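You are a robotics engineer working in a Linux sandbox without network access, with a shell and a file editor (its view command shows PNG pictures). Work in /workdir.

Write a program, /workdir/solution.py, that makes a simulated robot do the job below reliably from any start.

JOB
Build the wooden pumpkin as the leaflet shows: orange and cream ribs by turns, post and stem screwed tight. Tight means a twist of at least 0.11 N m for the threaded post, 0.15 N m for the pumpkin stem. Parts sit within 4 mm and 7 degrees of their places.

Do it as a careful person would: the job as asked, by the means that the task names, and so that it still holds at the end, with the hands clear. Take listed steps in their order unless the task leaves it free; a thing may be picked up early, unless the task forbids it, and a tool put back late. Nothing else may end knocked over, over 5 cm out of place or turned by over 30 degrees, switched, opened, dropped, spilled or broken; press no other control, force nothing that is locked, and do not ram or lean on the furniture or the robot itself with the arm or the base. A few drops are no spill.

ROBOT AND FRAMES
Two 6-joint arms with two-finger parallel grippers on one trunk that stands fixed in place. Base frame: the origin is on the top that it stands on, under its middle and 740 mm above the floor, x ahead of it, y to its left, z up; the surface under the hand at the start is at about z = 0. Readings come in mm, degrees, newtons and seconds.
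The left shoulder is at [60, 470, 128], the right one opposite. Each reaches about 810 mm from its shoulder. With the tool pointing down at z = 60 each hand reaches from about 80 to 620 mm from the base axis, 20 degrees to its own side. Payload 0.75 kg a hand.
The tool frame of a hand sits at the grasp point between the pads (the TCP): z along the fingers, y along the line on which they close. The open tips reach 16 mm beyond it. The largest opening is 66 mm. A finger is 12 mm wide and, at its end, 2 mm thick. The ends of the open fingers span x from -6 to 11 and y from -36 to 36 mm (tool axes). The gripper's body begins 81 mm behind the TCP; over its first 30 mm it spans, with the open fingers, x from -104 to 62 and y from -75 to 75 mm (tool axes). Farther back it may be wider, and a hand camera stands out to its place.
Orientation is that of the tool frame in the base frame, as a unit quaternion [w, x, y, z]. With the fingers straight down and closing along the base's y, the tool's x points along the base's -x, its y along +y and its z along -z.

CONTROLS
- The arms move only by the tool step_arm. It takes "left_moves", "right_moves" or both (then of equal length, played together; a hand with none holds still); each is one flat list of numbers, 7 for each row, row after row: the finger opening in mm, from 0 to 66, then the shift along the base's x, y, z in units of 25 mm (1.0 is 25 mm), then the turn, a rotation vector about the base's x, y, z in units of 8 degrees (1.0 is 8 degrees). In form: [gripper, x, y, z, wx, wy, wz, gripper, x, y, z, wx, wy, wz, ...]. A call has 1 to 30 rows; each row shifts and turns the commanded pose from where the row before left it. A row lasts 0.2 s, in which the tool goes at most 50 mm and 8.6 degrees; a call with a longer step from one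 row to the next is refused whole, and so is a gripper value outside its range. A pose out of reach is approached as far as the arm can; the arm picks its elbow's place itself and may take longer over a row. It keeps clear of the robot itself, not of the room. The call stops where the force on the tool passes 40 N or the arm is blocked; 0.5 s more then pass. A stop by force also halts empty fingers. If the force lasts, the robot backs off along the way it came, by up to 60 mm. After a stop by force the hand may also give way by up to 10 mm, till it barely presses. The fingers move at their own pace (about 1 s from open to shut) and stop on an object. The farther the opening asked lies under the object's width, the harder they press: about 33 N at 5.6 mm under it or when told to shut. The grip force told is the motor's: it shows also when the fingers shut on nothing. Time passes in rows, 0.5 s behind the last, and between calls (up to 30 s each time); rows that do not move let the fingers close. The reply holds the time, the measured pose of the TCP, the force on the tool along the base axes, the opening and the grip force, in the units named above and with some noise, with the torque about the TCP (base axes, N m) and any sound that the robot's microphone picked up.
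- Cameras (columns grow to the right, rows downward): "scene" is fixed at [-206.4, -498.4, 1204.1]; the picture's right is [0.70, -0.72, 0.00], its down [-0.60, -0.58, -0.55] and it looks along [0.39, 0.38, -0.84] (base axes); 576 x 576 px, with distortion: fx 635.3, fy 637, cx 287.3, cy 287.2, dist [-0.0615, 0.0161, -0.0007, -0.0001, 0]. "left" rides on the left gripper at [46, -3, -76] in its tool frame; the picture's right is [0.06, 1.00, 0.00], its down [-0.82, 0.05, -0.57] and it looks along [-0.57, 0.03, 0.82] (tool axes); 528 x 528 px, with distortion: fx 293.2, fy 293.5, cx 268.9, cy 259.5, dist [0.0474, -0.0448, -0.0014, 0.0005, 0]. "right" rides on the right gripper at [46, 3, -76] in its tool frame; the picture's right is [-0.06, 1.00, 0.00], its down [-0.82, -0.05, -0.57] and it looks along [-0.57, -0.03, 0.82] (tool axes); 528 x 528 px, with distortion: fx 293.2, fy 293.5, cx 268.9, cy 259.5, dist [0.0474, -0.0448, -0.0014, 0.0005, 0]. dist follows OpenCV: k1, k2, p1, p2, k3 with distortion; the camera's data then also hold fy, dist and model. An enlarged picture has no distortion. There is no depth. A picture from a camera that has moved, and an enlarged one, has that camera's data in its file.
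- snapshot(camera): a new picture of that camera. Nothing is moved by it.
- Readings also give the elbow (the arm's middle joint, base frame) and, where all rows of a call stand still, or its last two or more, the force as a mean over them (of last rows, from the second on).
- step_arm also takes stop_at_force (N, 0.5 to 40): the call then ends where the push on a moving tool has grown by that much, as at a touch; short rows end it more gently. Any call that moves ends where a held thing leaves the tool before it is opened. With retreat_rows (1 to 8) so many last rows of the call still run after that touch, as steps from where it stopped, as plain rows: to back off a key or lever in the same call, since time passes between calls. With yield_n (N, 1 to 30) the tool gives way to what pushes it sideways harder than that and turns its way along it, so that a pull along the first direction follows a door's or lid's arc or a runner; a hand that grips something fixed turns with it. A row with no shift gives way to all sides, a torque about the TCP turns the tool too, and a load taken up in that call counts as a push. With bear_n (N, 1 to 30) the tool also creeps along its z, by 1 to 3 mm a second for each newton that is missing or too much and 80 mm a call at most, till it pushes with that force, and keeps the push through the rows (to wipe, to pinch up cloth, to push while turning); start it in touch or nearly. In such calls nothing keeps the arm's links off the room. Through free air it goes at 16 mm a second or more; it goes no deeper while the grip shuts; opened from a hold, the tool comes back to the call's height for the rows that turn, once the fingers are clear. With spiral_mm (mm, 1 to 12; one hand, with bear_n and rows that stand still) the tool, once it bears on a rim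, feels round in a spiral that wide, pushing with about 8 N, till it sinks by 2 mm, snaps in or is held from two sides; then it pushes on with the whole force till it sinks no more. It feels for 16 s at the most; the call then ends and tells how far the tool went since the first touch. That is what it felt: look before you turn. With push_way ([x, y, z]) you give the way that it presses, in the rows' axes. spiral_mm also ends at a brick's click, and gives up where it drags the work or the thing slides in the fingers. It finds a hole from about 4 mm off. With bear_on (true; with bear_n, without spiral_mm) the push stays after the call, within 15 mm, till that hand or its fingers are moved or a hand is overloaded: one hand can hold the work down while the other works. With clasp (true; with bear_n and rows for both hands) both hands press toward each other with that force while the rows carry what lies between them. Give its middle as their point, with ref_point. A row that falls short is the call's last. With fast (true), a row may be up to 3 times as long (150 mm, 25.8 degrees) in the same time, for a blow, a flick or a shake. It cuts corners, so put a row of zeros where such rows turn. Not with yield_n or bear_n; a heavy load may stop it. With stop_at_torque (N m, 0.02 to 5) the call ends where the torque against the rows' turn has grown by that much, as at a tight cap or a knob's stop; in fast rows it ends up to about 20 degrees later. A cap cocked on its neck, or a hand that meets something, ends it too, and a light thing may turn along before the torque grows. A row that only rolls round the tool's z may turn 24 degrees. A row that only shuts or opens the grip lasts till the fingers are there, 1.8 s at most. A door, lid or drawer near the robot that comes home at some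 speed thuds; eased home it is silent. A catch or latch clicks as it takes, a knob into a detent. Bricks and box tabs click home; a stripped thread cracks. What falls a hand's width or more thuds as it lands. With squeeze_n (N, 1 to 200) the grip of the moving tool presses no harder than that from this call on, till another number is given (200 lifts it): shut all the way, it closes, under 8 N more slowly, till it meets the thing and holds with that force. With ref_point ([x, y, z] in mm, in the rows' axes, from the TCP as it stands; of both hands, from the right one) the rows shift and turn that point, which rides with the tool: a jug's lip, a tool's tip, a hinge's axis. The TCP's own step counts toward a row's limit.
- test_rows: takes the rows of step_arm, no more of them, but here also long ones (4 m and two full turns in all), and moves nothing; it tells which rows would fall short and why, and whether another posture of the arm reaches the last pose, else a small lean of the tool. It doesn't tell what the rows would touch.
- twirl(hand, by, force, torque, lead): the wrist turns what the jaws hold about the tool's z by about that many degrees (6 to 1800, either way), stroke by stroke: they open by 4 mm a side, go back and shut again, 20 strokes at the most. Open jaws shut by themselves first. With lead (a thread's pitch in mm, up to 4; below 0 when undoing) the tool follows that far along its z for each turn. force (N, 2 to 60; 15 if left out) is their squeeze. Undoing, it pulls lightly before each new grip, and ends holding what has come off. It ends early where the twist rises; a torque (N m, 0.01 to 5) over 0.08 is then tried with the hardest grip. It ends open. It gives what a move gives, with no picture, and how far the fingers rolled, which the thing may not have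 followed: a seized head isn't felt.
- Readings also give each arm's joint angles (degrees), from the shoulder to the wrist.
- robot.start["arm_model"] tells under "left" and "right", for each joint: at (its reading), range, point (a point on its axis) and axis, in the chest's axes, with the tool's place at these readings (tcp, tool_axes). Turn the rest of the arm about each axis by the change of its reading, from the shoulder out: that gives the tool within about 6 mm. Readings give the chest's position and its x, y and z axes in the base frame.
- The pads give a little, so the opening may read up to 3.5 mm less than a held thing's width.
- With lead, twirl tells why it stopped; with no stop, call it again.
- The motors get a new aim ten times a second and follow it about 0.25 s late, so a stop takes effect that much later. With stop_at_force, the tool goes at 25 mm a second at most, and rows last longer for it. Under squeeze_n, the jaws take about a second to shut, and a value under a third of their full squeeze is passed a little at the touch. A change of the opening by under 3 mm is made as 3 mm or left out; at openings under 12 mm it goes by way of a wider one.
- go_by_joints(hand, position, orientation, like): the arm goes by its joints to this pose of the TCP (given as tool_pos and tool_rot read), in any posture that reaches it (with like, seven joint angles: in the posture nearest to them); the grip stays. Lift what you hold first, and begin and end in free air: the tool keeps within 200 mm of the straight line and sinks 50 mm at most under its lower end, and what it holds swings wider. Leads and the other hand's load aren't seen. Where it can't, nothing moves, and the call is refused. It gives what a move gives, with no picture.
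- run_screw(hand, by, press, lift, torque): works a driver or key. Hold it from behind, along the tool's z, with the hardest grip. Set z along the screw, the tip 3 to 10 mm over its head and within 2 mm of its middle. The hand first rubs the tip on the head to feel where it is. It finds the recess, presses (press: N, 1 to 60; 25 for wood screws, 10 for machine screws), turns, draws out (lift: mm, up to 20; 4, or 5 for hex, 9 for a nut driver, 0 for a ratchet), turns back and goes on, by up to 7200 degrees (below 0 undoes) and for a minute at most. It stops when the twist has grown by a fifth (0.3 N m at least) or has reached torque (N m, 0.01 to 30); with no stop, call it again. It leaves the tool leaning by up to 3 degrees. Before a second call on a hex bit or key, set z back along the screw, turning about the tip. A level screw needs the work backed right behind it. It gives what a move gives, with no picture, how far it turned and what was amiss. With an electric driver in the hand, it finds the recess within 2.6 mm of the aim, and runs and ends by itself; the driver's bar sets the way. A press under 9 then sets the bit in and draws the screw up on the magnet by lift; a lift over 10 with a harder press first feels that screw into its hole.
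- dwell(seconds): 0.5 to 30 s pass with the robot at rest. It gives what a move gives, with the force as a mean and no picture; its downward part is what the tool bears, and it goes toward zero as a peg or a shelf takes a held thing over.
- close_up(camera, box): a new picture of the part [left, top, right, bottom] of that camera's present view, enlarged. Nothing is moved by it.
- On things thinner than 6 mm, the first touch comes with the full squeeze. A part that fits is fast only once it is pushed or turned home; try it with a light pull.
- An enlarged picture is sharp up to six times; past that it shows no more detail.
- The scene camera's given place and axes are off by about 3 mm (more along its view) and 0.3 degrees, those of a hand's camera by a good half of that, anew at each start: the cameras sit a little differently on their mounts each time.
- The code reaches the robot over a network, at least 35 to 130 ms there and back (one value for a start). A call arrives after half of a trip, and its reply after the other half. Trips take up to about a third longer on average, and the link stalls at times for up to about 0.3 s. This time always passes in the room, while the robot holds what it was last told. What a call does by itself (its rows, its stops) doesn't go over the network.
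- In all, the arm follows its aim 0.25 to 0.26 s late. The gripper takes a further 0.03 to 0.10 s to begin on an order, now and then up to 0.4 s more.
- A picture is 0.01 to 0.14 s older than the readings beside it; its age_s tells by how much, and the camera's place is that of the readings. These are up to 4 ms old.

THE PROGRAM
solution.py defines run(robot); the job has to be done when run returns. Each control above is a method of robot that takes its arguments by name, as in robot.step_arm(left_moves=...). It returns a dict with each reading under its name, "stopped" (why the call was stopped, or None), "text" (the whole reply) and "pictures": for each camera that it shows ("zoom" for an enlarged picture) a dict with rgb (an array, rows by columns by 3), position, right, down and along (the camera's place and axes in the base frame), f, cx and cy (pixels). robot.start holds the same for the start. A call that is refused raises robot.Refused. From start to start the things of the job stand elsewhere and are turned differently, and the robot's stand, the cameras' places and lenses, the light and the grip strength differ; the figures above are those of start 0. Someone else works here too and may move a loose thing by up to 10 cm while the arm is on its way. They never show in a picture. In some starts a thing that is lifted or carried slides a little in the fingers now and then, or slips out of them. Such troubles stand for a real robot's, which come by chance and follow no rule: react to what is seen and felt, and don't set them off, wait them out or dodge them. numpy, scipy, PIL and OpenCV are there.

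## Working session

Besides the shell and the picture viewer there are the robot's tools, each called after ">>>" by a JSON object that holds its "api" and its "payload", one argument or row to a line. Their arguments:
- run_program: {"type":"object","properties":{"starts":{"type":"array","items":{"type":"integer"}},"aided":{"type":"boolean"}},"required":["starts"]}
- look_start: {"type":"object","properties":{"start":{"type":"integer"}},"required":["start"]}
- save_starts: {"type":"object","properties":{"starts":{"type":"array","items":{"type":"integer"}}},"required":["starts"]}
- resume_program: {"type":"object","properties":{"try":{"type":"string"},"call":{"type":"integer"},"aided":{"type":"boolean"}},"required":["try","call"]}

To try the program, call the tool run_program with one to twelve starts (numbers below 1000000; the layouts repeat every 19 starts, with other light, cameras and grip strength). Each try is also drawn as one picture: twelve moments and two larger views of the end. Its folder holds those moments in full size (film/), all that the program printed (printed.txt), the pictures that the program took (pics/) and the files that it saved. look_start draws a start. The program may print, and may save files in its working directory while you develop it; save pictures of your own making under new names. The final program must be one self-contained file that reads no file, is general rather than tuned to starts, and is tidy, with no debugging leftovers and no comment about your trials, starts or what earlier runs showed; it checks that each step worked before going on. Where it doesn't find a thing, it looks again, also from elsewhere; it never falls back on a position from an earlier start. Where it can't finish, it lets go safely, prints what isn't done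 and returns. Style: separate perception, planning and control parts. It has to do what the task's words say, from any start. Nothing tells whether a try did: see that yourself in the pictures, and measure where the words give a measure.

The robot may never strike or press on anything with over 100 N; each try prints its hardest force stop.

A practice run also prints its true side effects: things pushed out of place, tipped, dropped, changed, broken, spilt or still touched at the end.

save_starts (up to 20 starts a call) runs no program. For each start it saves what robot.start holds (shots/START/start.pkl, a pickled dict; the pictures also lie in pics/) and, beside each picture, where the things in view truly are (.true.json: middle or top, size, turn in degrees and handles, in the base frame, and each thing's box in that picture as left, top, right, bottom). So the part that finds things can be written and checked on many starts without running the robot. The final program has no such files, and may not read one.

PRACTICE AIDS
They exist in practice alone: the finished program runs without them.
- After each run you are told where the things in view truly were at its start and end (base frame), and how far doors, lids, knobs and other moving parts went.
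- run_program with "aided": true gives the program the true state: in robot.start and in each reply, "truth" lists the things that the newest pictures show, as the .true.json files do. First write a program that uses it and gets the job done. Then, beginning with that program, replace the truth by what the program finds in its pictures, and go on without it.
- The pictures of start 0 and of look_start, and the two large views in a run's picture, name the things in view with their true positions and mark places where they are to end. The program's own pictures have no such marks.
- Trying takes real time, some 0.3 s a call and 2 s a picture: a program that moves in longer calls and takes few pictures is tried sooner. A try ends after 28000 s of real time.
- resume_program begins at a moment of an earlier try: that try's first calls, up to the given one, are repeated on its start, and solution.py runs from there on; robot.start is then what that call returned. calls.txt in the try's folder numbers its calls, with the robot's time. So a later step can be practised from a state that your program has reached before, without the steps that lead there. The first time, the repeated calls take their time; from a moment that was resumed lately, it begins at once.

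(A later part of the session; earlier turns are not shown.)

```bash
cd /workdir; ls; wc -l src/*; cat src/a_math.py src/b_shapes.py src/c_kit.py
```

```text
ba.py
dev.py
e1.py
e2.py
e3.py
m1.py
m10.py
m11.py
m12.py
m13.py
m14.py
m15.py
m2.py
m3.py
m4.py
m5.py
m6.py
m7.py
m8.py
m9.py
mk.sh
mont.py
old
pics
runs
shots
solution.py
src
start0
tr.py
v
vlib.py
xlib.py
   87 src/a_math.py
  155 src/b_shapes.py
   41 src/c_kit.py
  275 src/d_vision.py
  108 src/e_search.py
  110 src/f_world.py
  117 src/g_kinematics.py
  186 src/h_planning.py
  139 src/i_control.py
 1218 total
import itertools
from collections import namedtuple

import cv2
import numpy as np
from scipy.ndimage import minimum_filter1d
from scipy.optimize import least_squares, linear_sum_assignment
from scipy.spatial.transform import Rotation

# =====================================================================================
# Rigid motions. A pose is a 4 x 4 matrix; lengths are in mm, angles in degrees.
# =====================================================================================

DEG = np.pi / 180
UP = np.array([0.0, 0.0, 1.0])
TWIST_UNITS = np.array([1, 1, 1, DEG, DEG, DEG])


def pose(rotation=np.eye(3), place=(0, 0, 0)):
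    result = np.eye(4)
    result[:3, :3] = rotation
    result[:3, 3] = place
    return result


def shift(x=0.0, y=0.0, z=0.0):
    return pose(place=(x, y, z))


def turn(x=0.0, y=0.0, z=0.0):
    """The turn by a rotation vector."""
    return pose(cv2.Rodrigues(np.array([x, y, z], float) * DEG)[0])


def from_twist(twist):
    return shift(*twist[:3]) @ turn(*twist[3:])


def to_twist(motion):
    return np.r_[motion[:3, 3], Rotation.from_matrix(motion[:3, :3]).as_rotvec() / DEG]


def inverse(motion):
    return pose(motion[:3, :3].T, -motion[:3, :3].T @ motion[:3, 3])


def carry(motion, points):
    return np.asarray(points, float) @ motion[:3, :3].T + motion[:3, 3]


def unit(vectors):
    vectors = np.asarray(vectors, float)
    return vectors / (np.linalg.norm(vectors, axis=-1, keepdims=True) + 1e-12)


def length(vectors):
    return np.linalg.norm(vectors, axis=-1)


def squared_up(matrix):
    """The rotation nearest to a matrix of rounded axes."""
    u, _, vt = np.linalg.svd(matrix)
    return u @ vt


def bearing(vector):
    return np.arctan2(vector[1], vector[0]) / DEG


def wrap(angle, period=360.0):
    return (angle + period / 2) % period - period / 2


def angle_between(a, b):
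    return np.arccos(np.clip(unit(a) @ unit(b), -1, 1)) / DEG


def tilt(motion):
    return angle_between(motion[:3, 2], UP)


def upright(motion, height=None):
    """The same pose stood upright, and at this height if one is given."""
    x, y, z = motion[:3, 3]
    return shift(x, y, z if height is None else height) @ turn(z=bearing(motion[:3, 0]))


# =====================================================================================
# Shapes of the kit's parts
# =====================================================================================

class Section:
    """A flat outline with the signed distance to it (negative inside)."""
    MARGIN = 45.0

    def __init__(self, outline):
        outline = np.asarray(outline, float)
        self.step = max(0.25, np.ptp(outline, axis=0).max() / 600)
        self.low = outline.min(0) - self.MARGIN
        self.high = outline.max(0) + self.MARGIN
        columns, rows = np.ceil((self.high - self.low) / self.step).astype(int) + 1
        inside = np.zeros((rows, columns), np.uint8)
        cv2.fillPoly(inside, [np.round((outline - self.low) / self.step * 16).astype(np.int32)], 1, shift=4)
        self.field = self.step * (cv2.distanceTransform(1 - inside, cv2.DIST_L2, 5)
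                                  - cv2.distanceTransform(inside, cv2.DIST_L2, 5) + inside)

    def distance(self, a, b):
        ca, cb = np.clip(a, self.low[0], self.high[0]), np.clip(b, self.low[1], self.high[1])
        rows = np.rint((cb - self.low[1]) / self.step).astype(int)
        columns = np.rint((ca - self.low[0]) / self.step).astype(int)
        near, beyond = self.field[rows, columns], np.hypot(a - ca, b - cb)
        return np.where(beyond > 0, np.maximum(beyond + self.MARGIN, np.hypot(near, beyond)), near)


def along_outline(outline, spacing, closed=True):
    """Points spread along an anticlockwise outline, with its direction and outward normal there."""
    outline = np.asarray(outline, float)
    points, directions = [], []
    for start, end in zip(outline if closed else outline[:-1], np.roll(outline, -1, 0)):
        count = max(1, round(length(end - start) / spacing))
        points += [start + (end - start) * (k + 0.5) / count for k in range(count)]
        directions += [unit(end - start)] * count
    directions = np.array(directions)
    return np.array(points), directions, np.c_[directions[:, 1], -directions[:, 0]]


class Shape:
    """A solid as points on its edges. Each has a direction, the normals of two faces and a kind."""
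    SMOOTH, SHARP, HOLE, OPENING = range(4)

    def __init__(self):
        self.points, self.directions, self.normal_a, self.normal_b = (np.zeros((0, 3)) for _ in range(4))
        self.kinds = np.zeros(0, int)
        self.skin = np.zeros((0, 3))
        self.facets = []

    def add_edges(self, points, directions, normal_a, normal_b, kind):
        for name, values in (("points", points), ("directions", directions),
                             ("normal_a", normal_a), ("normal_b", normal_b)):
            setattr(self, name, np.r_[getattr(self, name), np.broadcast_to(values, points.shape)])
        self.kinds = np.r_[self.kinds, np.full(len(points), kind)]

    def add_hole(self, outline, height, place=np.eye(4), spacing=2.0, kind=HOLE):
        """The rim of a dark hole, or of an opening that light may show through, in a face that looks up."""
        points, directions, normals = along_outline(outline, spacing)
        raised = [np.c_[values, np.zeros(len(values))] for values in (points, directions, normals)]
        rotation = place[:3, :3].T
        self.add_edges(carry(place, raised[0] + height * UP), raised[1] @ rotation, UP, raised[2] @ rotation, kind)
        return self

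    def finish(self, corners):
        self.low, self.high = corners.min(0), corners.max(0)
        self.middle = (self.low + self.high) / 2
        self.radius = length(corners - self.middle).max()


class Prism(Shape):
    """An anticlockwise outline drawn out from `near` to `far`; `axes` are its two axes and the third one."""

    def __init__(self, outline, near, far, axes=np.eye(3), spacing=3.0):
        super().__init__()
        outline = np.asarray(outline, float)
        self.section, self.axes, self.near, self.far = Section(outline), np.asarray(axes, float), near, far

        def place(flat, depth=0.0):
            return np.c_[flat, np.broadcast_to(depth, len(flat))] @ self.axes

        points, directions, normals = along_outline(outline, spacing)
        for depth, side in ((near, -1), (far, 1)):
            self.add_edges(place(points, depth), place(directions), side * self.axes[2], place(normals), self.SHARP)
        sides = unit(np.roll(outline, -1, 0) - outline)
        outward = np.c_[sides[:, 1], -sides[:, 0]]
        for part in np.arange(0.5, 2 * round((far - near) / 2 / spacing + 0.49)):
            depth = near + (far - near) * part / (2 * round((far - near) / 2 / spacing + 0.49))
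            self.add_edges(place(outline, depth), self.axes[2], place(outward), place(np.roll(outward, 1, 0)),
                           self.SMOOTH)
        front, back = place(outline, near), place(outline, far)
        self.facets = [front[None], back[None], np.stack([front, np.roll(front, -1, 0), np.roll(back, -1, 0), back], 1)]
        grid = np.mgrid[tuple(slice(a, b, spacing) for a, b in zip(outline.min(0), outline.max(0)))].reshape(2, -1).T
        self.skin = place(grid[self.section.distance(*grid.T) < -1.5], (near + far) / 2)
        self.finish(np.r_[front, back])

    def distance(self, points):
        a, b, c = np.moveaxis(points @ self.axes.T, -1, 0)
        flat, deep = self.section.distance(a, b), np.maximum(self.near - c, c - self.far)
        return np.where((flat > 0) & (deep > 0), np.hypot(flat, deep), np.maximum(flat, deep))


class Lathe(Shape):
    """A profile of (radius, height) points, from the bottom to the top, turned about z."""

    def __init__(self, profile, spacing=3.0, sides=48):
        super().__init__()
        profile = np.asarray(profile, float)
        self.section = Section(np.r_[profile, profile[::-1] * [-1, 1]])

        def spin(flat, angles):
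            flat = np.atleast_2d(flat)[:, None]
            return np.stack(np.broadcast_arrays(flat[..., 0] * np.cos(angles), flat[..., 0] * np.sin(angles),
                                                flat[..., 1]), -1).reshape(-1, 3)

        angles = np.arange(sides) * 2 * np.pi / sides
        points, directions, normals = along_outline(profile, spacing, closed=False)
        self.add_edges(spin(points, angles), spin(directions, angles), spin(normals, angles - np.pi / sides),
                       spin(normals, angles + np.pi / sides), self.SMOOTH)
        ways = unit(np.diff(profile, axis=0))
        outward = np.r_[[[0, -1]], np.c_[ways[:, 1], -ways[:, 0]], [[0, 1]]]
        for corner, below, above in zip(profile, outward, outward[1:]):
            count = max(16, round(2 * np.pi * corner[0] / spacing))
            ring = np.arange(count) * 2 * np.pi / count
            self.add_edges(spin(corner, ring), spin([1, 0], ring + np.pi / 2), spin(below, ring), spin(above, ring),
                           self.SHARP if below @ above < 0.5 else self.SMOOTH)
        rings = spin(profile, angles[::2]).reshape(len(profile), -1, 3)
        beside = np.roll(rings, -1, 1)
        self.facets = [rings, np.stack([rings[:-1], beside[:-1], beside[1:], rings[1:]], 2).reshape(-1, 4, 3)]
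        self.skin = spin(points * [0.6, 1], angles[::8])
        self.finish(rings.reshape(-1, 3))

    def distance(self, points):
        return self.section.distance(np.hypot(points[..., 0], points[..., 1]), points[..., 2])


def rectangle(x0, x1, y0, y1):
    return np.array([(x0, y0), (x1, y0), (x1, y1), (x0, y1)], float)


def circle(radius, corners=24):
    angles = np.arange(corners) * 2 * np.pi / corners
    return radius * np.c_[np.cos(angles), np.sin(angles)]


def rounded_block(size_x, size_y, height, corner=8.0):
    arcs = [np.sign(arc[1]) * [size_x / 2 - corner, size_y / 2 - corner] + arc
            for arc in (np.roll(circle(corner, 12), -3 * k, 0)[:4] for k in range(4))]
    return Prism(np.concatenate(arcs), 0, height, spacing=5.0)


def plate(outline, spacing):
    """A 6 mm thick part that stands in its own xz plane."""
    return Prism(outline, -3, 3, axes=[(1, 0, 0), (0, 0, 1), (0, -1, 0)], spacing=spacing)


# =====================================================================================
# The kit. Ribs and leaves have their origin on the tenon's shoulder and x pointing outward,
# the base has its origin in the middle of its top, and all else in the middle of its foot.
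# =====================================================================================

BASE_TOP, SLOT_RADIUS, STUD_HEIGHT = 24.0, 70.0, 14.0
POST_WOOD, POST_HEIGHT = 126.0, 150.0
CROWN_SEAT, CROWN_HEIGHT, LEAF_RADIUS = 116.0, 21.0, 21.0
RIB_TENON, LEAF_TENON = 16.0, 12.0
HOLDER_TOP, HOLDER_PITCH, POST_FOOT = 22.0, 44.0, 6.0
THREAD_LEAD = 1.25
POST_TWIST, STEM_TWIST = 0.11, 0.15

BASE = Lathe([(97.4, -BASE_TOP + 1), (97.4, 0)], spacing=5.0)
for _slot in range(8):
    BASE.add_hole(rectangle(SLOT_RADIUS - 14.3, SLOT_RADIUS + 14.3, -3.3, 3.3), 0, turn(z=45 * _slot))
STUD = Lathe([(3.9, 0), (3.9, STUD_HEIGHT - 1), (2.9, STUD_HEIGHT)], spacing=1.5, sides=24)
POST = Lathe([(10, 0), (10, 23), (8.7, 28), (10, 33), (10, 88), (8.7, 93), (10, 98), (10, POST_WOOD)], spacing=2.0)
POST_STUD = Lathe([(3.9, POST_WOOD), (3.9, POST_HEIGHT - 1), (2.9, POST_HEIGHT)], spacing=1.5, sides=24)
CROWN = Lathe([(29, 0), (29, CROWN_HEIGHT)], spacing=2.0).add_hole(circle(4.6), CROWN_HEIGHT, kind=Shape.OPENING)
for _slot in range(2):
    CROWN.add_hole(rectangle(LEAF_RADIUS - 4.9, LEAF_RADIUS + 4.9, -3.3, 3.3), CROWN_HEIGHT,
                   turn(z=180 * _slot), spacing=1.0, kind=Shape.OPENING)
STEM = Lathe([(12.2, 0), (12.2, 11), (10.3, 28), (7.8, 44)], spacing=1.5)
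RIB = plate([
    (13, -15.6), (13.9, -14.7), (13.9, 0.2), (22.1, 6), (29.1, 13.4), (34.6, 22.1), (38.7, 31.6), (41.4, 41.3),
    (42.7, 51.5), (42.9, 61.8), (41.9, 72.1), (39.7, 82), (36.1, 91.6), (31.3, 100.4), (25, 108.3), (17.9, 115),
    (9.5, 120.6), (0, 125), (-10, 127.5), (-20.3, 127.8), (-30, 124.4), (-36.6, 115.8), (-46.9, 115.8),
    (-46.9, 123.2), (-49, 125.8), (-56, 125.8), (-56, 100.4), (-35, 102.8), (-25.2, 103.5), (-14.5, 103),
    (-4.5, 100), (3.8, 93.8), (10.1, 85.1), (14.3, 75.2), (16.4, 64.9), (16.6, 54.1), (15.3, 43.4), (12.4, 32.8),
    (7.9, 22.8), (2.1, 13.6), (-5.1, 5.9), (-13.9, -0.3), (-13.9, -14.7), (-13, -15.6)], spacing=2.5)
LEAF = plate([
    (3.5, -12), (4.5, -11), (4.5, 0), (6.6, 0), (15.1, 13.8), (18.3, 10.7), (21.6, 1.4), (26.2, 9.8), (25.8, 14.6),
    (35.7, 10.4), (37.6, 13.8), (49.2, 15.3), (41.4, 20.8), (41.2, 24.6), (32.1, 27.6), (43.6, 32.9), (41.2, 36),
    (45.6, 47.1), (34.1, 44.1), (31.3, 47.2), (24.7, 37.1), (22.9, 45.4), (19.4, 46), (14.5, 55.2), (11.3, 43.3),
    (7.7, 41.8), (10.9, 31.4), (6.1, 32.4), (-2.3, 28.9), (6.1, 24.6), (8.7, 21), (-3.9, 7.5), (-5.6, 0),
    (-4.5, 0), (-4.5, -11), (-3.5, -12)], spacing=1.5)
LONG_RACK, SHORT_RACK = rounded_block(100, 220, HOLDER_TOP), rounded_block(100, 180, HOLDER_TOP)
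LEAF_BLOCK = rounded_block(60, 90, HOLDER_TOP)
```

```bash
cd /workdir; cat src/d_vision.py src/e_search.py
```

```text
# =====================================================================================
# Perception: pictures, and fitting shapes to their edges
# =====================================================================================

class Frame:
    """A pose that rides on a parent frame."""

    def __init__(self, local, parent=None):
        self.local, self.parent = local, parent

    def world(self):
        return self.local if self.parent is None else self.parent.world() @ self.local

    def put(self, place):
        self.local = place if self.parent is None else inverse(self.parent.world()) @ place

    def attach(self, parent):
        place, self.parent = self.world(), parent
        self.put(place)

    def chain(self):
        return [self] + ([] if self.parent is None else self.parent.chain())


class Body:
    """A shape of one material on a frame."""

    def __init__(self, shape, frame, material=None):
        self.shape, self.frame, self.material = shape, frame, material

    def world(self):
        return self.frame.world()


def picture_pose(picture):
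    return pose(squared_up(np.c_[picture["right"], picture["down"], picture["along"]]), picture["position"])


def sample(image, pixels):
    """The values of an image at any array of pixels."""
    count = pixels.size // 2
    grid = np.zeros((count // 64 + 1, 64, 2), np.float32)
    grid.reshape(-1, 2)[:count] = pixels.reshape(-1, 2)
    values = cv2.remap(image, grid, None, cv2.INTER_LINEAR, borderMode=cv2.BORDER_REPLICATE)
    return values.reshape(-1, *image.shape[2:])[:count].reshape(pixels.shape[:-1] + image.shape[2:])


class View:
    """One picture, its lens, and the frame of the camera that took it."""
    GREY = np.array([0.13, -0.06])
    COLOURS = {"table": (0, 0, 0), "paper": (0.35, 0.14, -0.09), "pine": (0, 0.31, -0.36), "cream": (0, 0.25, -0.29),
               "walnut": (-0.35, 0.41, -0.35), "bark": (-0.5, 0.34, -0.42), "orange": (-0.4, 0.69, -0.71),
               "green": (-0.45, 0.03, -0.49)}

    def __init__(self, picture, frame, table_colour=None):
        self.rgb, self.frame = picture["rgb"], frame
        self.size = np.array(self.rgb.shape[1::-1])
        self.focal = np.array([picture["f"], picture.get("fy", picture["f"])], float)
        self.centre = np.array([picture["cx"], picture["cy"]], float)
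        self.distortion = np.array(picture.get("dist", np.zeros(5)), float)
        logs = np.log(cv2.GaussianBlur(self.rgb.astype(np.float32), (0, 0), 0.6) + 10)
        red, green, blue = np.moveaxis(logs, -1, 0)
        self.features = np.dstack([0.35 * red + 0.5 * green + 0.15 * blue, red - green, blue - green])
        self.table_colour = self._find_table_colour() if table_colour is None else table_colour
        self.masks = {}

    def _find_table_colour(self):
        """Lightness, redness and blueness of the table top, against which all colours are judged."""
        pixels = self.project(np.mgrid[60:560:10, -560:560:10, 0:1].reshape(3, -1).T)
        colours = sample(self.features, pixels[self.contains(pixels)])
        coolness = colours[:, 2] - colours[:, 1]
        return np.median(colours[coolness >= np.percentile(coolness, 90) - 0.08], 0)

    def mask(self, material):
        """How much each pixel looks like this material, from 0 to 1."""
        if material not in self.masks:
            colour = np.array(self.COLOURS[material])
            hue, depth = unit(colour[1:] - self.GREY), length(colour[1:] - self.GREY)
            scales = np.array([[1 / 0.45, 0, 0], [0, *hue / (0.025 + 0.17 * depth)],
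                               [0, *hue[::-1] * [-1, 1] / (0.027 + 0.05 * depth)]], np.float32)
            apart = (((self.features - (self.table_colour + colour).astype(np.float32)) @ scales.T) ** 2).sum(-1)
            self.masks[material] = 1 / (1 + (apart / 5) ** 3)
        return self.masks[material]

    def eye(self):
        return self.frame.world()[:3, 3]

    def project(self, points, own=np.eye(4)):
        """The pixels of points given in the pose `own`."""
        seen = carry(inverse(self.frame.world()) @ own, points)
        flat = np.clip(seen[..., :2] / np.maximum(seen[..., 2:], 1e-3), -20, 20)
        if self.distortion.any():
            k1, k2, p1, p2, _ = self.distortion
            x, y = flat[..., 0], flat[..., 1]
            r2 = np.minimum(x * x + y * y, 1.7)
            flat = flat * (1 + r2 * (k1 + k2 * r2))[..., None] + np.stack(
                [2 * p1 * x * y + p2 * (r2 + 2 * x * x), p1 * (r2 + 2 * y * y) + 2 * p2 * x * y], -1)
        return flat * self.focal + self.centre

    def contains(self, pixels, border=3):
        return ((pixels >= border) & (pixels <= self.size - 1 - border)).all(-1)

    def scale(self, point):
        """Pixels to the millimetre at a point."""
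        return self.focal[0] / max(carry(inverse(self.frame.world()), point)[2], 1.0)

    def covered(self, bodies=(), balls=()):
        """Which pixels show one of these bodies or balls (x, y, z, radius)."""
        result = np.zeros(self.rgb.shape[:2], np.uint8)
        ahead = inverse(self.frame.world())
        for body in bodies:
            if carry(ahead @ body.world(), body.shape.middle)[2] > body.shape.radius / 2:
                for facet in itertools.chain(*(self.project(group, body.world()) for group in body.shape.facets)):
                    cv2.fillPoly(result, [np.round(facet).astype(np.int32)], 1)
        for *middle, radius in balls:
            if carry(ahead, middle)[2] > 1.2 * radius:
                cv2.circle(result, np.round(self.project(middle)).astype(int), round(radius * self.scale(middle)), 1, -1)
        return result > 0


class Blockers:
    """The bodies, and the balls (x, y, z, radius) of the arms, that may stand in a camera's way."""

    def __init__(self, bodies=(), balls=np.zeros((0, 4))):
        self.bodies, self.balls = bodies, balls

    def hide(self, points, eye, owner=None, margin=1.0):
        balls = self.balls[length(self.balls[:, :3] - eye) > self.balls[:, 3] + 4]
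        middles, rays = balls[:, :3] - eye, points - eye
        along = np.clip(unit(rays) @ middles.T, 0, length(rays)[:, None])
        apart = (middles ** 2).sum(1) + along * (along - 2 * unit(rays) @ middles.T)
        result = (apart < (balls[:, 3] + margin) ** 2).any(1)
        for body in self.bodies:
            shape, into = body.shape, inverse(body.world())
            grow = -0.6 if body is owner else margin
            starts = carry(into, points)
            ways = carry(into, eye) - starts
            ways = np.where(np.abs(ways) < 1e-6, 1e-6, ways)
            one, other = (shape.low - grow - starts) / ways, (shape.high + grow - starts) / ways
            enter = np.maximum(np.minimum(one, other).max(1), (0 if body is owner else 4 * margin) / length(ways))
            leave = np.minimum(np.maximum(one, other).min(1), 1)
            crossing = np.flatnonzero((enter < leave) & ~result)
            if len(crossing):
                steps = enter[crossing, None] + (leave - enter)[crossing, None] * np.linspace(0.02, 0.98, 24)
                inside = shape.distance(starts[crossing, None] + steps[..., None] * ways[crossing, None]) < grow
                result[crossing] = inside.any(1)
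        return result


def edges_seen(shape, eye):
    """The edge points that face an eye, given in the shape's frame; the ways out across them; the outer ones."""
    toward = unit(eye - shape.points)
    facing_a, facing_b = (shape.normal_a * toward).sum(1), (shape.normal_b * toward).sum(1)
    rim = shape.kinds >= Shape.HOLE
    outer = ~rim & ((facing_a > 0) != (facing_b > 0))
    crease = (shape.kinds == Shape.SHARP) & (np.minimum(facing_a, facing_b) > 0.2)
    index = np.flatnonzero((outer | crease | (rim & (facing_a > 0.15)))
                           & (np.abs((shape.directions * toward).sum(1)) < 0.97))
    outward = shape.normal_b[index] + shape.normal_a[index] * ~rim[index, None]
    across = unit(np.cross(shape.directions[index], toward[index]))
    return index, across * np.where((across * outward).sum(1) < 0, -1, 1)[:, None], outer[index]


class Contour:
    """The edge points of a body that one view should show, and where the picture has them."""
    STEP = 0.5

    def __init__(self, body, view, blockers):
        self.body, self.view = body, view
        shape, own = body.shape, body.world()
        index, across, outer = edges_seen(shape, carry(inverse(own), view.eye()))
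        lifted = shape.points[index] + 1.5 * (shape.kinds[index, None] >= Shape.HOLE) * UP
        shown = view.contains(view.project(shape.points[index], own))
        shown[shown] = ~blockers.hide(carry(own, lifted[shown]), view.eye(), owner=body)
        self.index, self.across, self.outer = index[shown], across[shown], outer[shown]
        self.points, self.directions = shape.points[self.index], shape.directions[self.index]
        self.dark, self.rim = shape.kinds[self.index] == Shape.HOLE, shape.kinds[self.index] >= Shape.HOLE

    def match(self, reach):
        """Look across each edge point, `reach` pixels to either side, for the edge in the picture."""
        view, own = self.view, self.body.world()
        pixels = view.project(self.points, own)
        ways = unit(view.project(self.points + 0.2 * self.directions, own) - pixels)
        normals = np.c_[ways[:, 1], -ways[:, 0]]
        normals *= np.sign(((view.project(self.points + 0.2 * self.across, own) - pixels) * normals).sum(1))[:, None]
        offsets = np.arange(-np.ceil(reach) - 2.5, np.ceil(reach) + 2.6, self.STEP)
        lines = pixels[:, None] + offsets[:, None] * normals[:, None]
        profile = sum(sample(view.features, lines + side * ways[:, None]) for side in (-1.2, 0, 1.2)) / 3
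        step = profile[:, 7:-3] - profile[:, 3:-7]
        contrast = np.where(self.dark[:, None], np.maximum(step[..., 0], 0), length(step * [1.0, 2.5, 1.5]))
        score = contrast / (contrast + 0.15)
        if self.body.material:
            likeness = sample(view.mask(self.body.material), lines)
            inside, outside = likeness[:, 1:-9], likeness[:, 9:-1]
            score *= np.where(self.rim[:, None], 0.4 + 0.6 * outside,
                              (0.3 + 0.7 * inside) * np.where(self.outer[:, None], 1 - 0.3 * outside, 0.7))
        offsets = offsets[5:-5]
        peak = np.zeros(contrast.shape, bool)
        peak[:, 1:-1] = (contrast[:, 1:-1] >= contrast[:, :-2]) & (contrast[:, 1:-1] > contrast[:, 2:])
        score *= peak & (contrast > 0.05)
        rows, best = np.arange(len(pixels)), np.argmax(score * np.exp(-0.7 * (offsets / reach) ** 2), 1)
        left, middle, right = (contrast[rows, np.clip(best + k, 0, len(offsets) - 1)] for k in (-1, 0, 1))
        nudge = np.clip(0.5 * (left - right) / np.minimum(left - 2 * middle + right, -1e-6), -0.5, 0.5)
        self.normals, self.strength = normals, score[rows, best]
        self.found = pixels + normals * (offsets[best] + self.STEP * nudge)[:, None]

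    def misses(self):
        return ((self.found - self.view.project(self.points, self.body.world())) * self.normals).sum(1)

    def hits(self):
        tolerance = max(1.3, 0.4 * self.view.scale(carry(self.body.world(), self.body.shape.middle)))
        return (np.abs(self.misses()) < tolerance) & (self.strength > 0.12)

    def slopes(self, frames):
        """How the edge points move across their edges, in pixels, as each of the frames shifts and turns."""
        camera, places = self.view.frame.world(), carry(self.body.world(), self.points)
        seen = carry(inverse(camera), places)
        scaled = self.normals * self.view.focal / seen[:, 2:]
        pull = np.c_[scaled, -(scaled * seen[:, :2]).sum(1) / seen[:, 2]] @ camera[:3, :3].T
        result = np.zeros((len(places), len(frames), 6))
        for k, frame in enumerate(frames):
            sign = (frame in self.body.frame.chain()) - (frame in self.view.frame.chain())
            if sign:
                own = frame.world()
                result[:, k] = sign * TWIST_UNITS * np.c_[pull @ own[:3, :3],
                                                          np.cross(places - own[:3, 3], pull) @ own[:3, :3]]
        return result.reshape(len(places), -1)


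class Fit:
    """Moves frames till the bodies' edges lie on the edges in all the views.

    `slacks` tells for each frame that may move how far off it may be, in mm and degrees of its own axes.
    `reach` is how many pixels off the edges may be at first.
    """

    def __init__(self, views, bodies, slacks, blockers, reach=6.0):
        self.frames, self.starts = list(slacks), [frame.local for frame in slacks]
        self.changes = np.zeros((len(slacks), 6))
        self.prior = 1 / np.maximum(np.concatenate(list(slacks.values())), 1e-3) ** 2
        reaches = [2.0, 2.0]
        while reaches[0] < reach:
            reaches.insert(0, 1.4 * reaches[0])
        for count, reach in enumerate(reaches):
            if count % 3 == 0:
                contours = [Contour(body, view, blockers) for view in views for body in bodies]
                self.contours = [contour for contour in contours if len(contour.points)]
            for contour in self.contours:
                contour.match(reach)
            for limit in (1.5 * reach, reach, 0.7 * reach):
                self._improve(limit)

    def _improve(self, limit):
        matrix, vector = np.diag(self.prior), -self.prior * self.changes.ravel()
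        for contour in self.contours:
            misses, slopes = contour.misses(), contour.slopes(self.frames)
            weights = 2 * contour.strength * np.maximum(1 - (misses / limit) ** 2, 0) ** 2 / max(1.0, limit / 2) ** 2
            matrix += slopes.T @ (weights[:, None] * slopes)
            vector += slopes.T @ (weights * misses)
        self.information = matrix
        self.changes += np.linalg.solve(matrix, vector).reshape(-1, 6)
        for frame, start, change in zip(self.frames, self.starts, self.changes):
            frame.local = start @ from_twist(change)

    def undo(self):
        for frame, start in zip(self.frames, self.starts):
            frame.local = start

    def support(self, body, view=None, rims=False):
        """The share of a body's outline, or of its holes' rims, that lies on an edge; few points count less."""
        hits = np.concatenate([np.zeros(8)] + [c.hits()[c.rim if rims else c.outer] for c in self.contours
                                               if c.body is body and view in (None, c.view)])
        return hits.mean()


# =====================================================================================
# Perception: searching a picture for a thing by its colour and outline
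# =====================================================================================

def first(items):
    return items[0]


def thinned(values, most):
    return values[np.linspace(0, len(values) - 1, min(most, len(values))).astype(int)]


class Search:
    """Rates poses of a frame by whether its bodies' colours show inside their outlines and not just outside."""

    def __init__(self, view, frame, bodies, unseen=None, taken=None):
        """`unseen` marks the pixels that an arm may cover, `taken` those that other things account for."""
        self.view, self.bodies = view, bodies
        self.offsets = [inverse(frame.world()) @ body.world() for body in bodies]
        self.unseen = np.zeros(view.rgb.shape[:2], np.float32) if unseen is None else unseen.astype(np.float32)
        self.masks = {body.material: view.mask(body.material) * (1 if taken is None else ~taken) for body in bodies}

    def rate(self, places, blur):
        """Scores, up to 1, for poses that all look much the same from the camera; `blur` is their spacing."""
        view, typical, scores, weights = self.view, places[len(places) // 2], [], []
        for body, offset in zip(self.bodies, self.offsets):
            shape, own = body.shape, typical @ offset
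            index, across, outer = edges_seen(shape, carry(inverse(own), view.eye()))
            edge, across = thinned(shape.points[index[outer]], 40), thinned(across[outer], 40)
            margin = max(blur, 1.5 / view.scale(carry(own, shape.middle)))
            inside = np.r_[edge - min(margin, (shape.high - shape.low).min() / 2) * across, thinned(shape.skin, 20)]
            points = carry(offset, np.r_[inside, edge + 1.3 * margin * across])
            pixels = view.project(points @ np.swapaxes(places[:, :3, :3], 1, 2) + places[:, None, :3, 3])
            likeness = sample(self.masks[body.material], pixels)
            counts = view.contains(pixels, 0) * np.maximum(1 - sample(self.unseen, pixels), likeness)
            means = [(likeness * counts)[:, part].sum(1) / (0.75 * counts[:, part].sum(1) + 0.25 * count)
                     for part, count in ((slice(len(inside)), len(inside)), (slice(len(inside), None), len(edge) + 1))]
            scores.append(means[0] * (1 - means[1]))
            weights.append(np.sqrt(shape.radius))
        return np.average(scores, 0, weights)

    def on_ground(self, rests, spots, step, turn_step):
        """The best score and pose among the poses `rests`, `turn_step` apart, moved to the `spots`, `step` apart."""
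        view, body, found = self.view, self.bodies[0], []
        middle = carry(rests[0] @ self.offsets[0], body.shape.middle)
        width = int(np.clip(1.2 * body.shape.radius * view.scale(spots.mean(0)), 3, 99))
        pixels = view.project(spots + middle * UP)
        likely = sample(cv2.blur(self.masks[body.material], (width, width)), pixels) > 0.08
        spots = spots[likely & view.contains(pixels, -width)]
        tiles = np.round(spots[:, :2] / (0.3 * view.eye()[2]))
        for tile in np.unique(tiles, axis=0):
            near = spots[(tiles == tile).all(1)]
            for rest in rests:
                places = np.repeat(rest[None], len(near), 0)
                places[:, :3, 3] += near
                scores = self.rate(places, 0.6 * step)
                found.append((scores.max(), places[scores.argmax()]))
        steps = [step / 2, step / 2, 0, 0, 0, turn_step / 2]
        found = [self.polish(place, steps, pose(place[:3, :3].T))
                 for _, place in sorted(found, key=first, reverse=True)[:5]]
        return max(found, key=first, default=(0.0, rests[0]))

    def polish(self, place, steps, pivot=np.eye(4), rounds=3):
        """Improve a pose by ever smaller `steps` along and about the axes of `pivot`, a pose in its own frame."""
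        steps = np.array(steps, float)
        twists = np.array(list(itertools.product(*((-1, 0, 1) if step else (0,) for step in steps))))
        for _ in range(rounds):
            moves = np.array([pivot @ from_twist(twist * steps) @ inverse(pivot) for twist in twists])
            for _ in range(4):
                scores = self.rate(place @ moves, 0.7 * steps[:3].max())
                if scores.max() <= scores[len(moves) // 2]:
                    break
                place = place @ moves[scores.argmax()]
            steps /= 2
        return scores.max(), place


def ground_spots(middle, half_sizes, step):
    xs, ys = (np.arange(-(half // step), half // step + 1) * step + at for at, half in zip(middle, half_sizes))
    return np.stack(np.broadcast_arrays(xs[:, None], ys, 0.0), -1).reshape(-1, 3)


def slot_bearing(view, place, radius, height, count):
    """The turn about z that puts the x axis of `place` on one of `count` evenly spread holes."""
    angles = np.arange(0, 360, 1.0)
    ring = np.c_[np.cos(angles * DEG), np.sin(angles * DEG), 0 * angles]
    pixels = view.project(np.array([ring * radius * part + height * UP for part in (0.88, 1, 1.12)]), place)
    colours = sample(view.features, pixels)
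    around = np.median([np.roll(colours, round(by / radius), 1) for by in np.linspace(-700, 700, 9)], 0)
    odd = np.minimum(length(colours - around), 0.6) * view.contains(pixels)
    folded = odd.mean(0).reshape(count, -1).mean(0)
    return float(np.argmax(sum(np.roll(folded, by) for by in range(-int(160 / radius), int(160 / radius) + 1))))


def find_leaflet(view, unseen):
    """The outline of all the ground that the leaflet covers in this view, if it shows."""
    step = 5.0
    spots = ground_spots((550, 0), (200, 500), step)
    pixels = view.project(spots)
    paper = (sample(view.mask("paper") * ~unseen, pixels) > 0.5) & view.contains(pixels)
    paper = paper.reshape(len(np.unique(spots[:, 0])), -1).astype(np.uint8)
    count, labels, sizes, _ = cv2.connectedComponentsWithStats(cv2.morphologyEx(paper, cv2.MORPH_OPEN, np.ones((4, 4))))
    large = [k for k in range(1, count) if sizes[k, cv2.CC_STAT_AREA] * step ** 2 > 3000]
    if not large:
        return None
    return cv2.convexHull(spots[np.isin(labels, large).ravel(), :2].astype(np.float32))[:, 0].astype(float)
```

```bash
cd /workdir; cat src/f_world.py src/g_kinematics.py
```

```text
# =====================================================================================
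# What is known of the table
# =====================================================================================

Grasp = namedtuple("Grasp", "place width cost")


def grasp(x, z, lean, width, cost=0.0, heading=0.0):
    """Both ways round of a grasp that closes along y and comes from above, leaning toward +x."""
    return [Grasp(turn(z=heading) @ shift(x, 0, z) @ turn(y=180 + lean) @ turn(z=flip), width,
                  cost + (min(abs(lean), 90) / 35) ** 2) for flip in (0, 180)]


def edge_grasps(x, z, across, width):
    """Grasps with the fingertips on the edges of a plate that lies flat; they close at an angle to its x."""
    return [Grasp(shift(x, 0, z) @ turn(y=-across) @ turn(x=side) @ turn(z=flip) @ shift(z=-14.5), width, 10.0)
            for side in (90, -90) for flip in (90, -90)]


class Kind:
    """How a part is held and put in: `tip` goes in first, `depth` deep; a `round` part may be turned at will."""

    def __init__(self, shapes, grasps, tip, depth, rests, round=False):
        self.shapes, self.grasps, self.depth, self.rests, self.round = shapes, sum(grasps, []), depth, rests, round
        self.tip = np.array(tip, float)
        self.turns = [turn(z=angle) for angle in (range(0, 360, 15) if round else [0])]
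        points = np.concatenate([shape.points for shape in shapes])
        self.points = points[np.unique(np.round(points / 9), axis=0, return_index=True)[1]]


PLATE_RESTS = [shift(z=3) @ turn(x=side) for side in (90, -90)]
RIB_KIND = Kind([RIB], [
    *(grasp(-8, 117, lean, 6) for lean in (-30, -20, -10, 0, 10, 20, 30)),
    *(grasp(9, 108, lean, 6, 0.2) for lean in (10, 20, 30, 40, 50)),
    *(grasp(25, 86, lean, 6, 0.6) for lean in (40, 55, 70)),
    *(grasp(-28, 116, lean, 6, 1.0) for lean in (-45, -30, -15)),
    grasp(31, 58, 90, 6, 3.0), edge_grasps(29.7, 58, 0, 26.3), edge_grasps(21, 26, -27, 27)],
    tip=(0, 0, -RIB_TENON), depth=RIB_TENON, rests=PLATE_RESTS)
LEAF_KIND = Kind([LEAF], [
    *(grasp(20, 35, lean, 6) for lean in (-20, -10, 0, 10, 20)),
    *(grasp(27, 32, lean, 6, 0.3) for lean in (30, 45, 60)),
    grasp(33, 24, 90, 6, 2.0), edge_grasps(6.5, 10, -38, 12)],
    tip=(0, 0, -LEAF_TENON), depth=LEAF_TENON, rests=PLATE_RESTS)
POST_KIND = Kind([POST, POST_STUD], [
    *(grasp(0, 114, lean, 20) for lean in (0, 10, 20, 30)),
    *(grasp(0, height, lean, 20, 1.0) for height in (55, 75) for lean in (45, 60, 75, 90))],
    tip=(0, 0, 0), depth=STUD_HEIGHT, rests=[shift(z=10) @ turn(y=90)], round=True)
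STEM_KIND = Kind([STEM], [
    *(grasp(0, 25, lean, 23) for lean in (0, 10, 20, 30)),
    *(grasp(0, 14, lean, 24, 1.0) for lean in (60, 75, 90, 105))],
    tip=(0, 0, 0), depth=POST_HEIGHT - CROWN_SEAT - CROWN_HEIGHT, rests=[np.eye(4), shift(z=12.5) @ turn(y=96)],
    round=True)
CROWN_KIND = Kind([CROWN], [
    grasp(0, height, lean, 58, cost, heading) for heading in range(0, 360, 15)
    for height, lean, cost in ((22, 0, 0), (22, 12, 0), (21, 25, 0), (10, 90, 2), (-1, 180, 2))],
    tip=(0, 0, 10), depth=POST_HEIGHT - POST_WOOD, rests=[np.eye(4), shift(z=CROWN_HEIGHT) @ turn(x=180)])


class Thing:
    """A part, a holder or the base. Things that stand in another one, or are held, ride on its frame."""

    def __init__(self, name, shapes, material, kind=None, holder=None, place=np.eye(4)):
        self.name, self.material, self.kind = name, material, kind
        self.frame = Frame(place, holder and holder.frame)
        self.bodies = [Body(shape, self.frame, None if count else material) for count, shape in enumerate(shapes)]
        self.body = self.bodies[0]

    def world(self):
        return self.frame.world()


class World:
    """The things of the job, as far as they have been found, and the fixed obstacles."""

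    def __init__(self, shoulders):
        def part(name, kind, material, holder=None, along=0.0, height=0.0):
            return Thing(name, kind.shapes, material, kind, holder, shift(0, along * HOLDER_PITCH, height))

        self.base = Thing("base", [BASE, STUD], "walnut", place=shift(z=BASE_TOP))
        self.holders = long_rack, short_rack, block = [Thing(name, [shape], "pine") for name, shape in (
            ("long rack", LONG_RACK), ("short rack", SHORT_RACK), ("leaf block", LEAF_BLOCK))]
        self.ribs = [part(f"{colour} rib", RIB_KIND, colour, rack, start + k, HOLDER_TOP)
                     for rack, start, colours in ((long_rack, -2, "orange orange cream cream"),
                                                  (short_rack, -1.5, "orange cream orange cream"))
                     for k, colour in enumerate(colours.split())]
        self.leaves = [part("leaf", LEAF_KIND, "green", block, along, HOLDER_TOP) for along in (-0.5, 0.5)]
        self.post = part("post", POST_KIND, "walnut", long_rack, 2, POST_FOOT)
        self.crown, self.stem = part("crown", CROWN_KIND, "green"), part("stem", STEM_KIND, "bark")
        self.things = [self.base, *self.holders, *self.ribs, *self.leaves, self.post, self.crown, self.stem]
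        self.missing = {thing for thing in self.things if thing.frame.parent is None}
        pedestal = Lathe([(105, 0), (105, 20), (72, 30), (62, 150)], spacing=20, sides=12)
        self.fixtures = [Body(Lathe([(48, 0), (48, 70), (26, 90), (26, 900)], spacing=40, sides=12), Frame(np.eye(4))),
                         *(Body(pedestal, Frame(shift(x, y))) for x, y, _ in shoulders)]

    def add_obstacle(self, outline, height):
        self.fixtures.append(Body(Prism(outline, 0, height, spacing=40), Frame(np.eye(4))))

    def group(self, thing):
        """A thing and all that rides on it."""
        return [thing] + [other for other in self.things if other is not thing and thing.frame in other.frame.chain()]

    def carrier(self, thing):
        """The thing that stands on the table and bears this one; else this one."""
        return next((other for other in self.things if other.frame is thing.frame.chain()[-1]), thing)

    def bodies(self, without=()):
        return self.fixtures + [body for thing in self.things for body in thing.bodies
                                if thing not in without and self.carrier(thing) not in self.missing]


# =====================================================================================
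# Planning: the arm's kinematics
# =====================================================================================

def spins(axis, angles):
    """Poses that turn by these angles about y (axis 1) or z (axis 2)."""
    a, b = (axis + 1) % 3, (axis + 2) % 3
    result = np.zeros(np.shape(angles) + (4, 4))
    result[..., axis, axis] = result[..., 3, 3] = 1
    result[..., a, a] = result[..., b, b] = np.cos(angles * DEG)
    result[..., b, a] = np.sin(angles * DEG)
    result[..., a, b] = -result[..., b, a]
    return result


class Chain:
    """Waist, shoulder, elbow and a three-joint wrist. The methods take one posture or pose, or many."""
    AXES = (2, 1, 1, 2, 1, 2)
    INWARD_LIMIT, LEAST_BEND, LEAST_WRIST_BEND = 74.5, 20.0, 20.0

    def __init__(self, model, chest):
        used = [k for k, axis in enumerate(model["axis"]) if any(axis)]
        points = np.array(model["point"])[used] + chest
        self.shoulder = points[1]
        waist, lean = bearing(points[4] - points[1]), model["at"][1]
        self.upper = (points[2] - points[1]) @ (turn(z=waist) @ turn(y=lean))[:3, :3] * [1, 0, 1]
        self.fore, self.palm = length(points[4] - points[2]), length(model["tcp"] + chest - points[4])
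        self.steps = [shift(*self.shoulder), np.eye(4), shift(*self.upper), shift(z=self.fore), np.eye(4),
                      shift(z=self.palm)]
        self.outward = np.sign(self.shoulder[1])
        self.low, self.high = (np.array(model["range"])[used] + [4, -4]).T
        self.low[0], self.high[0] = sorted([-self.outward * self.INWARD_LIMIT, self.outward * 100])
        self.low[2], self.low[4] = self.LEAST_BEND, self.LEAST_WRIST_BEND

    def links(self, joints):
        """The poses of the six links; the last one is the tool's."""
        result, link = [], np.eye(4)
        for axis, step, angles in zip(self.AXES, self.steps, np.moveaxis(np.asarray(joints, float), -1, 0)):
            link = link @ step @ spins(axis, angles)
            result.append(link)
        return np.stack(result, -3)

    def tool(self, joints):
        return self.links(joints)[..., 5, :, :]

    def solve(self, tools):
        """The joints for poses of the tool, with the elbow up. Poses out of reach give a stretched arm."""
        wrist = tools[..., :3, 3] - self.palm * tools[..., :3, 2] - self.shoulder
        upper, crook, span = length(self.upper), np.arctan2(self.upper[0], self.upper[2]), length(wrist)
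        bend = np.arccos(np.clip((span ** 2 - upper ** 2 - self.fore ** 2) / (2 * upper * self.fore), -1, 1))
        lean = (np.arctan2(length(wrist[..., :2]), wrist[..., 2])
                - np.arctan2(self.fore * np.sin(bend), upper + self.fore * np.cos(bend)))
        waist = np.arctan2(wrist[..., 1], wrist[..., 0])
        rest = np.swapaxes(spins(2, waist / DEG) @ spins(1, (lean + bend) / DEG), -1, -2) @ tools
        return np.stack([waist, lean - crook, bend + crook, np.arctan2(rest[..., 1, 2], rest[..., 0, 2]),
                         np.arccos(np.clip(rest[..., 2, 2], -1, 1)),
                         np.arctan2(rest[..., 2, 1], -rest[..., 2, 0])], -1) / DEG

    def room(self, joints):
        """How many degrees the nearest joint is from its limit."""
        return np.minimum(joints - self.low, self.high - joints).min(-1)

    def axes(self, links):
        return np.stack([links[..., k, :3, axis] for k, axis in enumerate(self.AXES)], -2)

    def loads(self, joints):
        """The torque of the arm's weight on each joint, in N m."""
        links = self.links(joints)
        places, result = links[..., :3, 3], 0
        gripper = (places[..., 4, :] + places[..., 5, :]) / 2
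        for place, weight, bearers in ((places[..., 2, :], 8, 2), (places[..., 4, :], 6, 3), (gripper, 8, 5)):
            moments = np.cross(place[..., None, :] - places, -weight * UP / 1000)
            result = result + (moments * self.axes(links)).sum(-1) * (np.arange(6) < bearers)
        return result


class Calibration:
    """How far the joints truly are from their readings, how much they give under load, and where the camera sits."""
    SPREAD = np.array([0.4, 0.5, 0.6, 3, 3, 3] + [1e-3, 0.04, 0.06, 0.5, 0.5, 1e-3] + [1.7] * 3 + [0.17] * 3)

    def __init__(self, chain, mount):
        self.chain, self.given_mount, self.values = chain, mount, np.zeros(len(self.SPREAD))

    def true(self, read):
        return read + self.values[:6] + self.values[6:12] * self.chain.loads(read)

    def read(self, true):
        guess = true - self.values[:6]
        return guess + true - self.true(guess)

    def mount(self):
        return self.given_mount @ from_twist(self.values[12:])


Sighting = namedtuple("Sighting", "calibration read camera covariance")


def calibrate(sightings, base):
    """Fit the arms to the camera poses that were seen relative to the base. Gives the base's pose and the misfits."""
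    calibrations = list(dict.fromkeys(sighting.calibration for sighting in sightings))
    noise = np.diag([0.3] * 3 + [0.1] * 3) ** 2
    weights = [np.linalg.inv(np.linalg.cholesky(sighting.covariance + noise)) for sighting in sightings]

    def misfits(values):
        for calibration, own in zip(calibrations, values[3:].reshape(len(calibrations), -1)):
            calibration.values = own * Calibration.SPREAD
        place = base @ shift(10 * values[0], 10 * values[1]) @ turn(z=3 * values[2])
        return place, np.array([weight @ to_twist(inverse(place @ camera) @ own.chain.tool(own.true(read)) @ own.mount())
                                for weight, (own, read, camera, _) in zip(weights, sightings)])

    start = np.concatenate([np.zeros(3)] + [own.values / Calibration.SPREAD for own in calibrations])
    result = least_squares(lambda values: np.r_[misfits(values)[1].ravel(), values], start, loss="soft_l1", f_scale=2.5,
                           max_nfev=12)
    place, left = misfits(result.x)
    return place, length(left)
```

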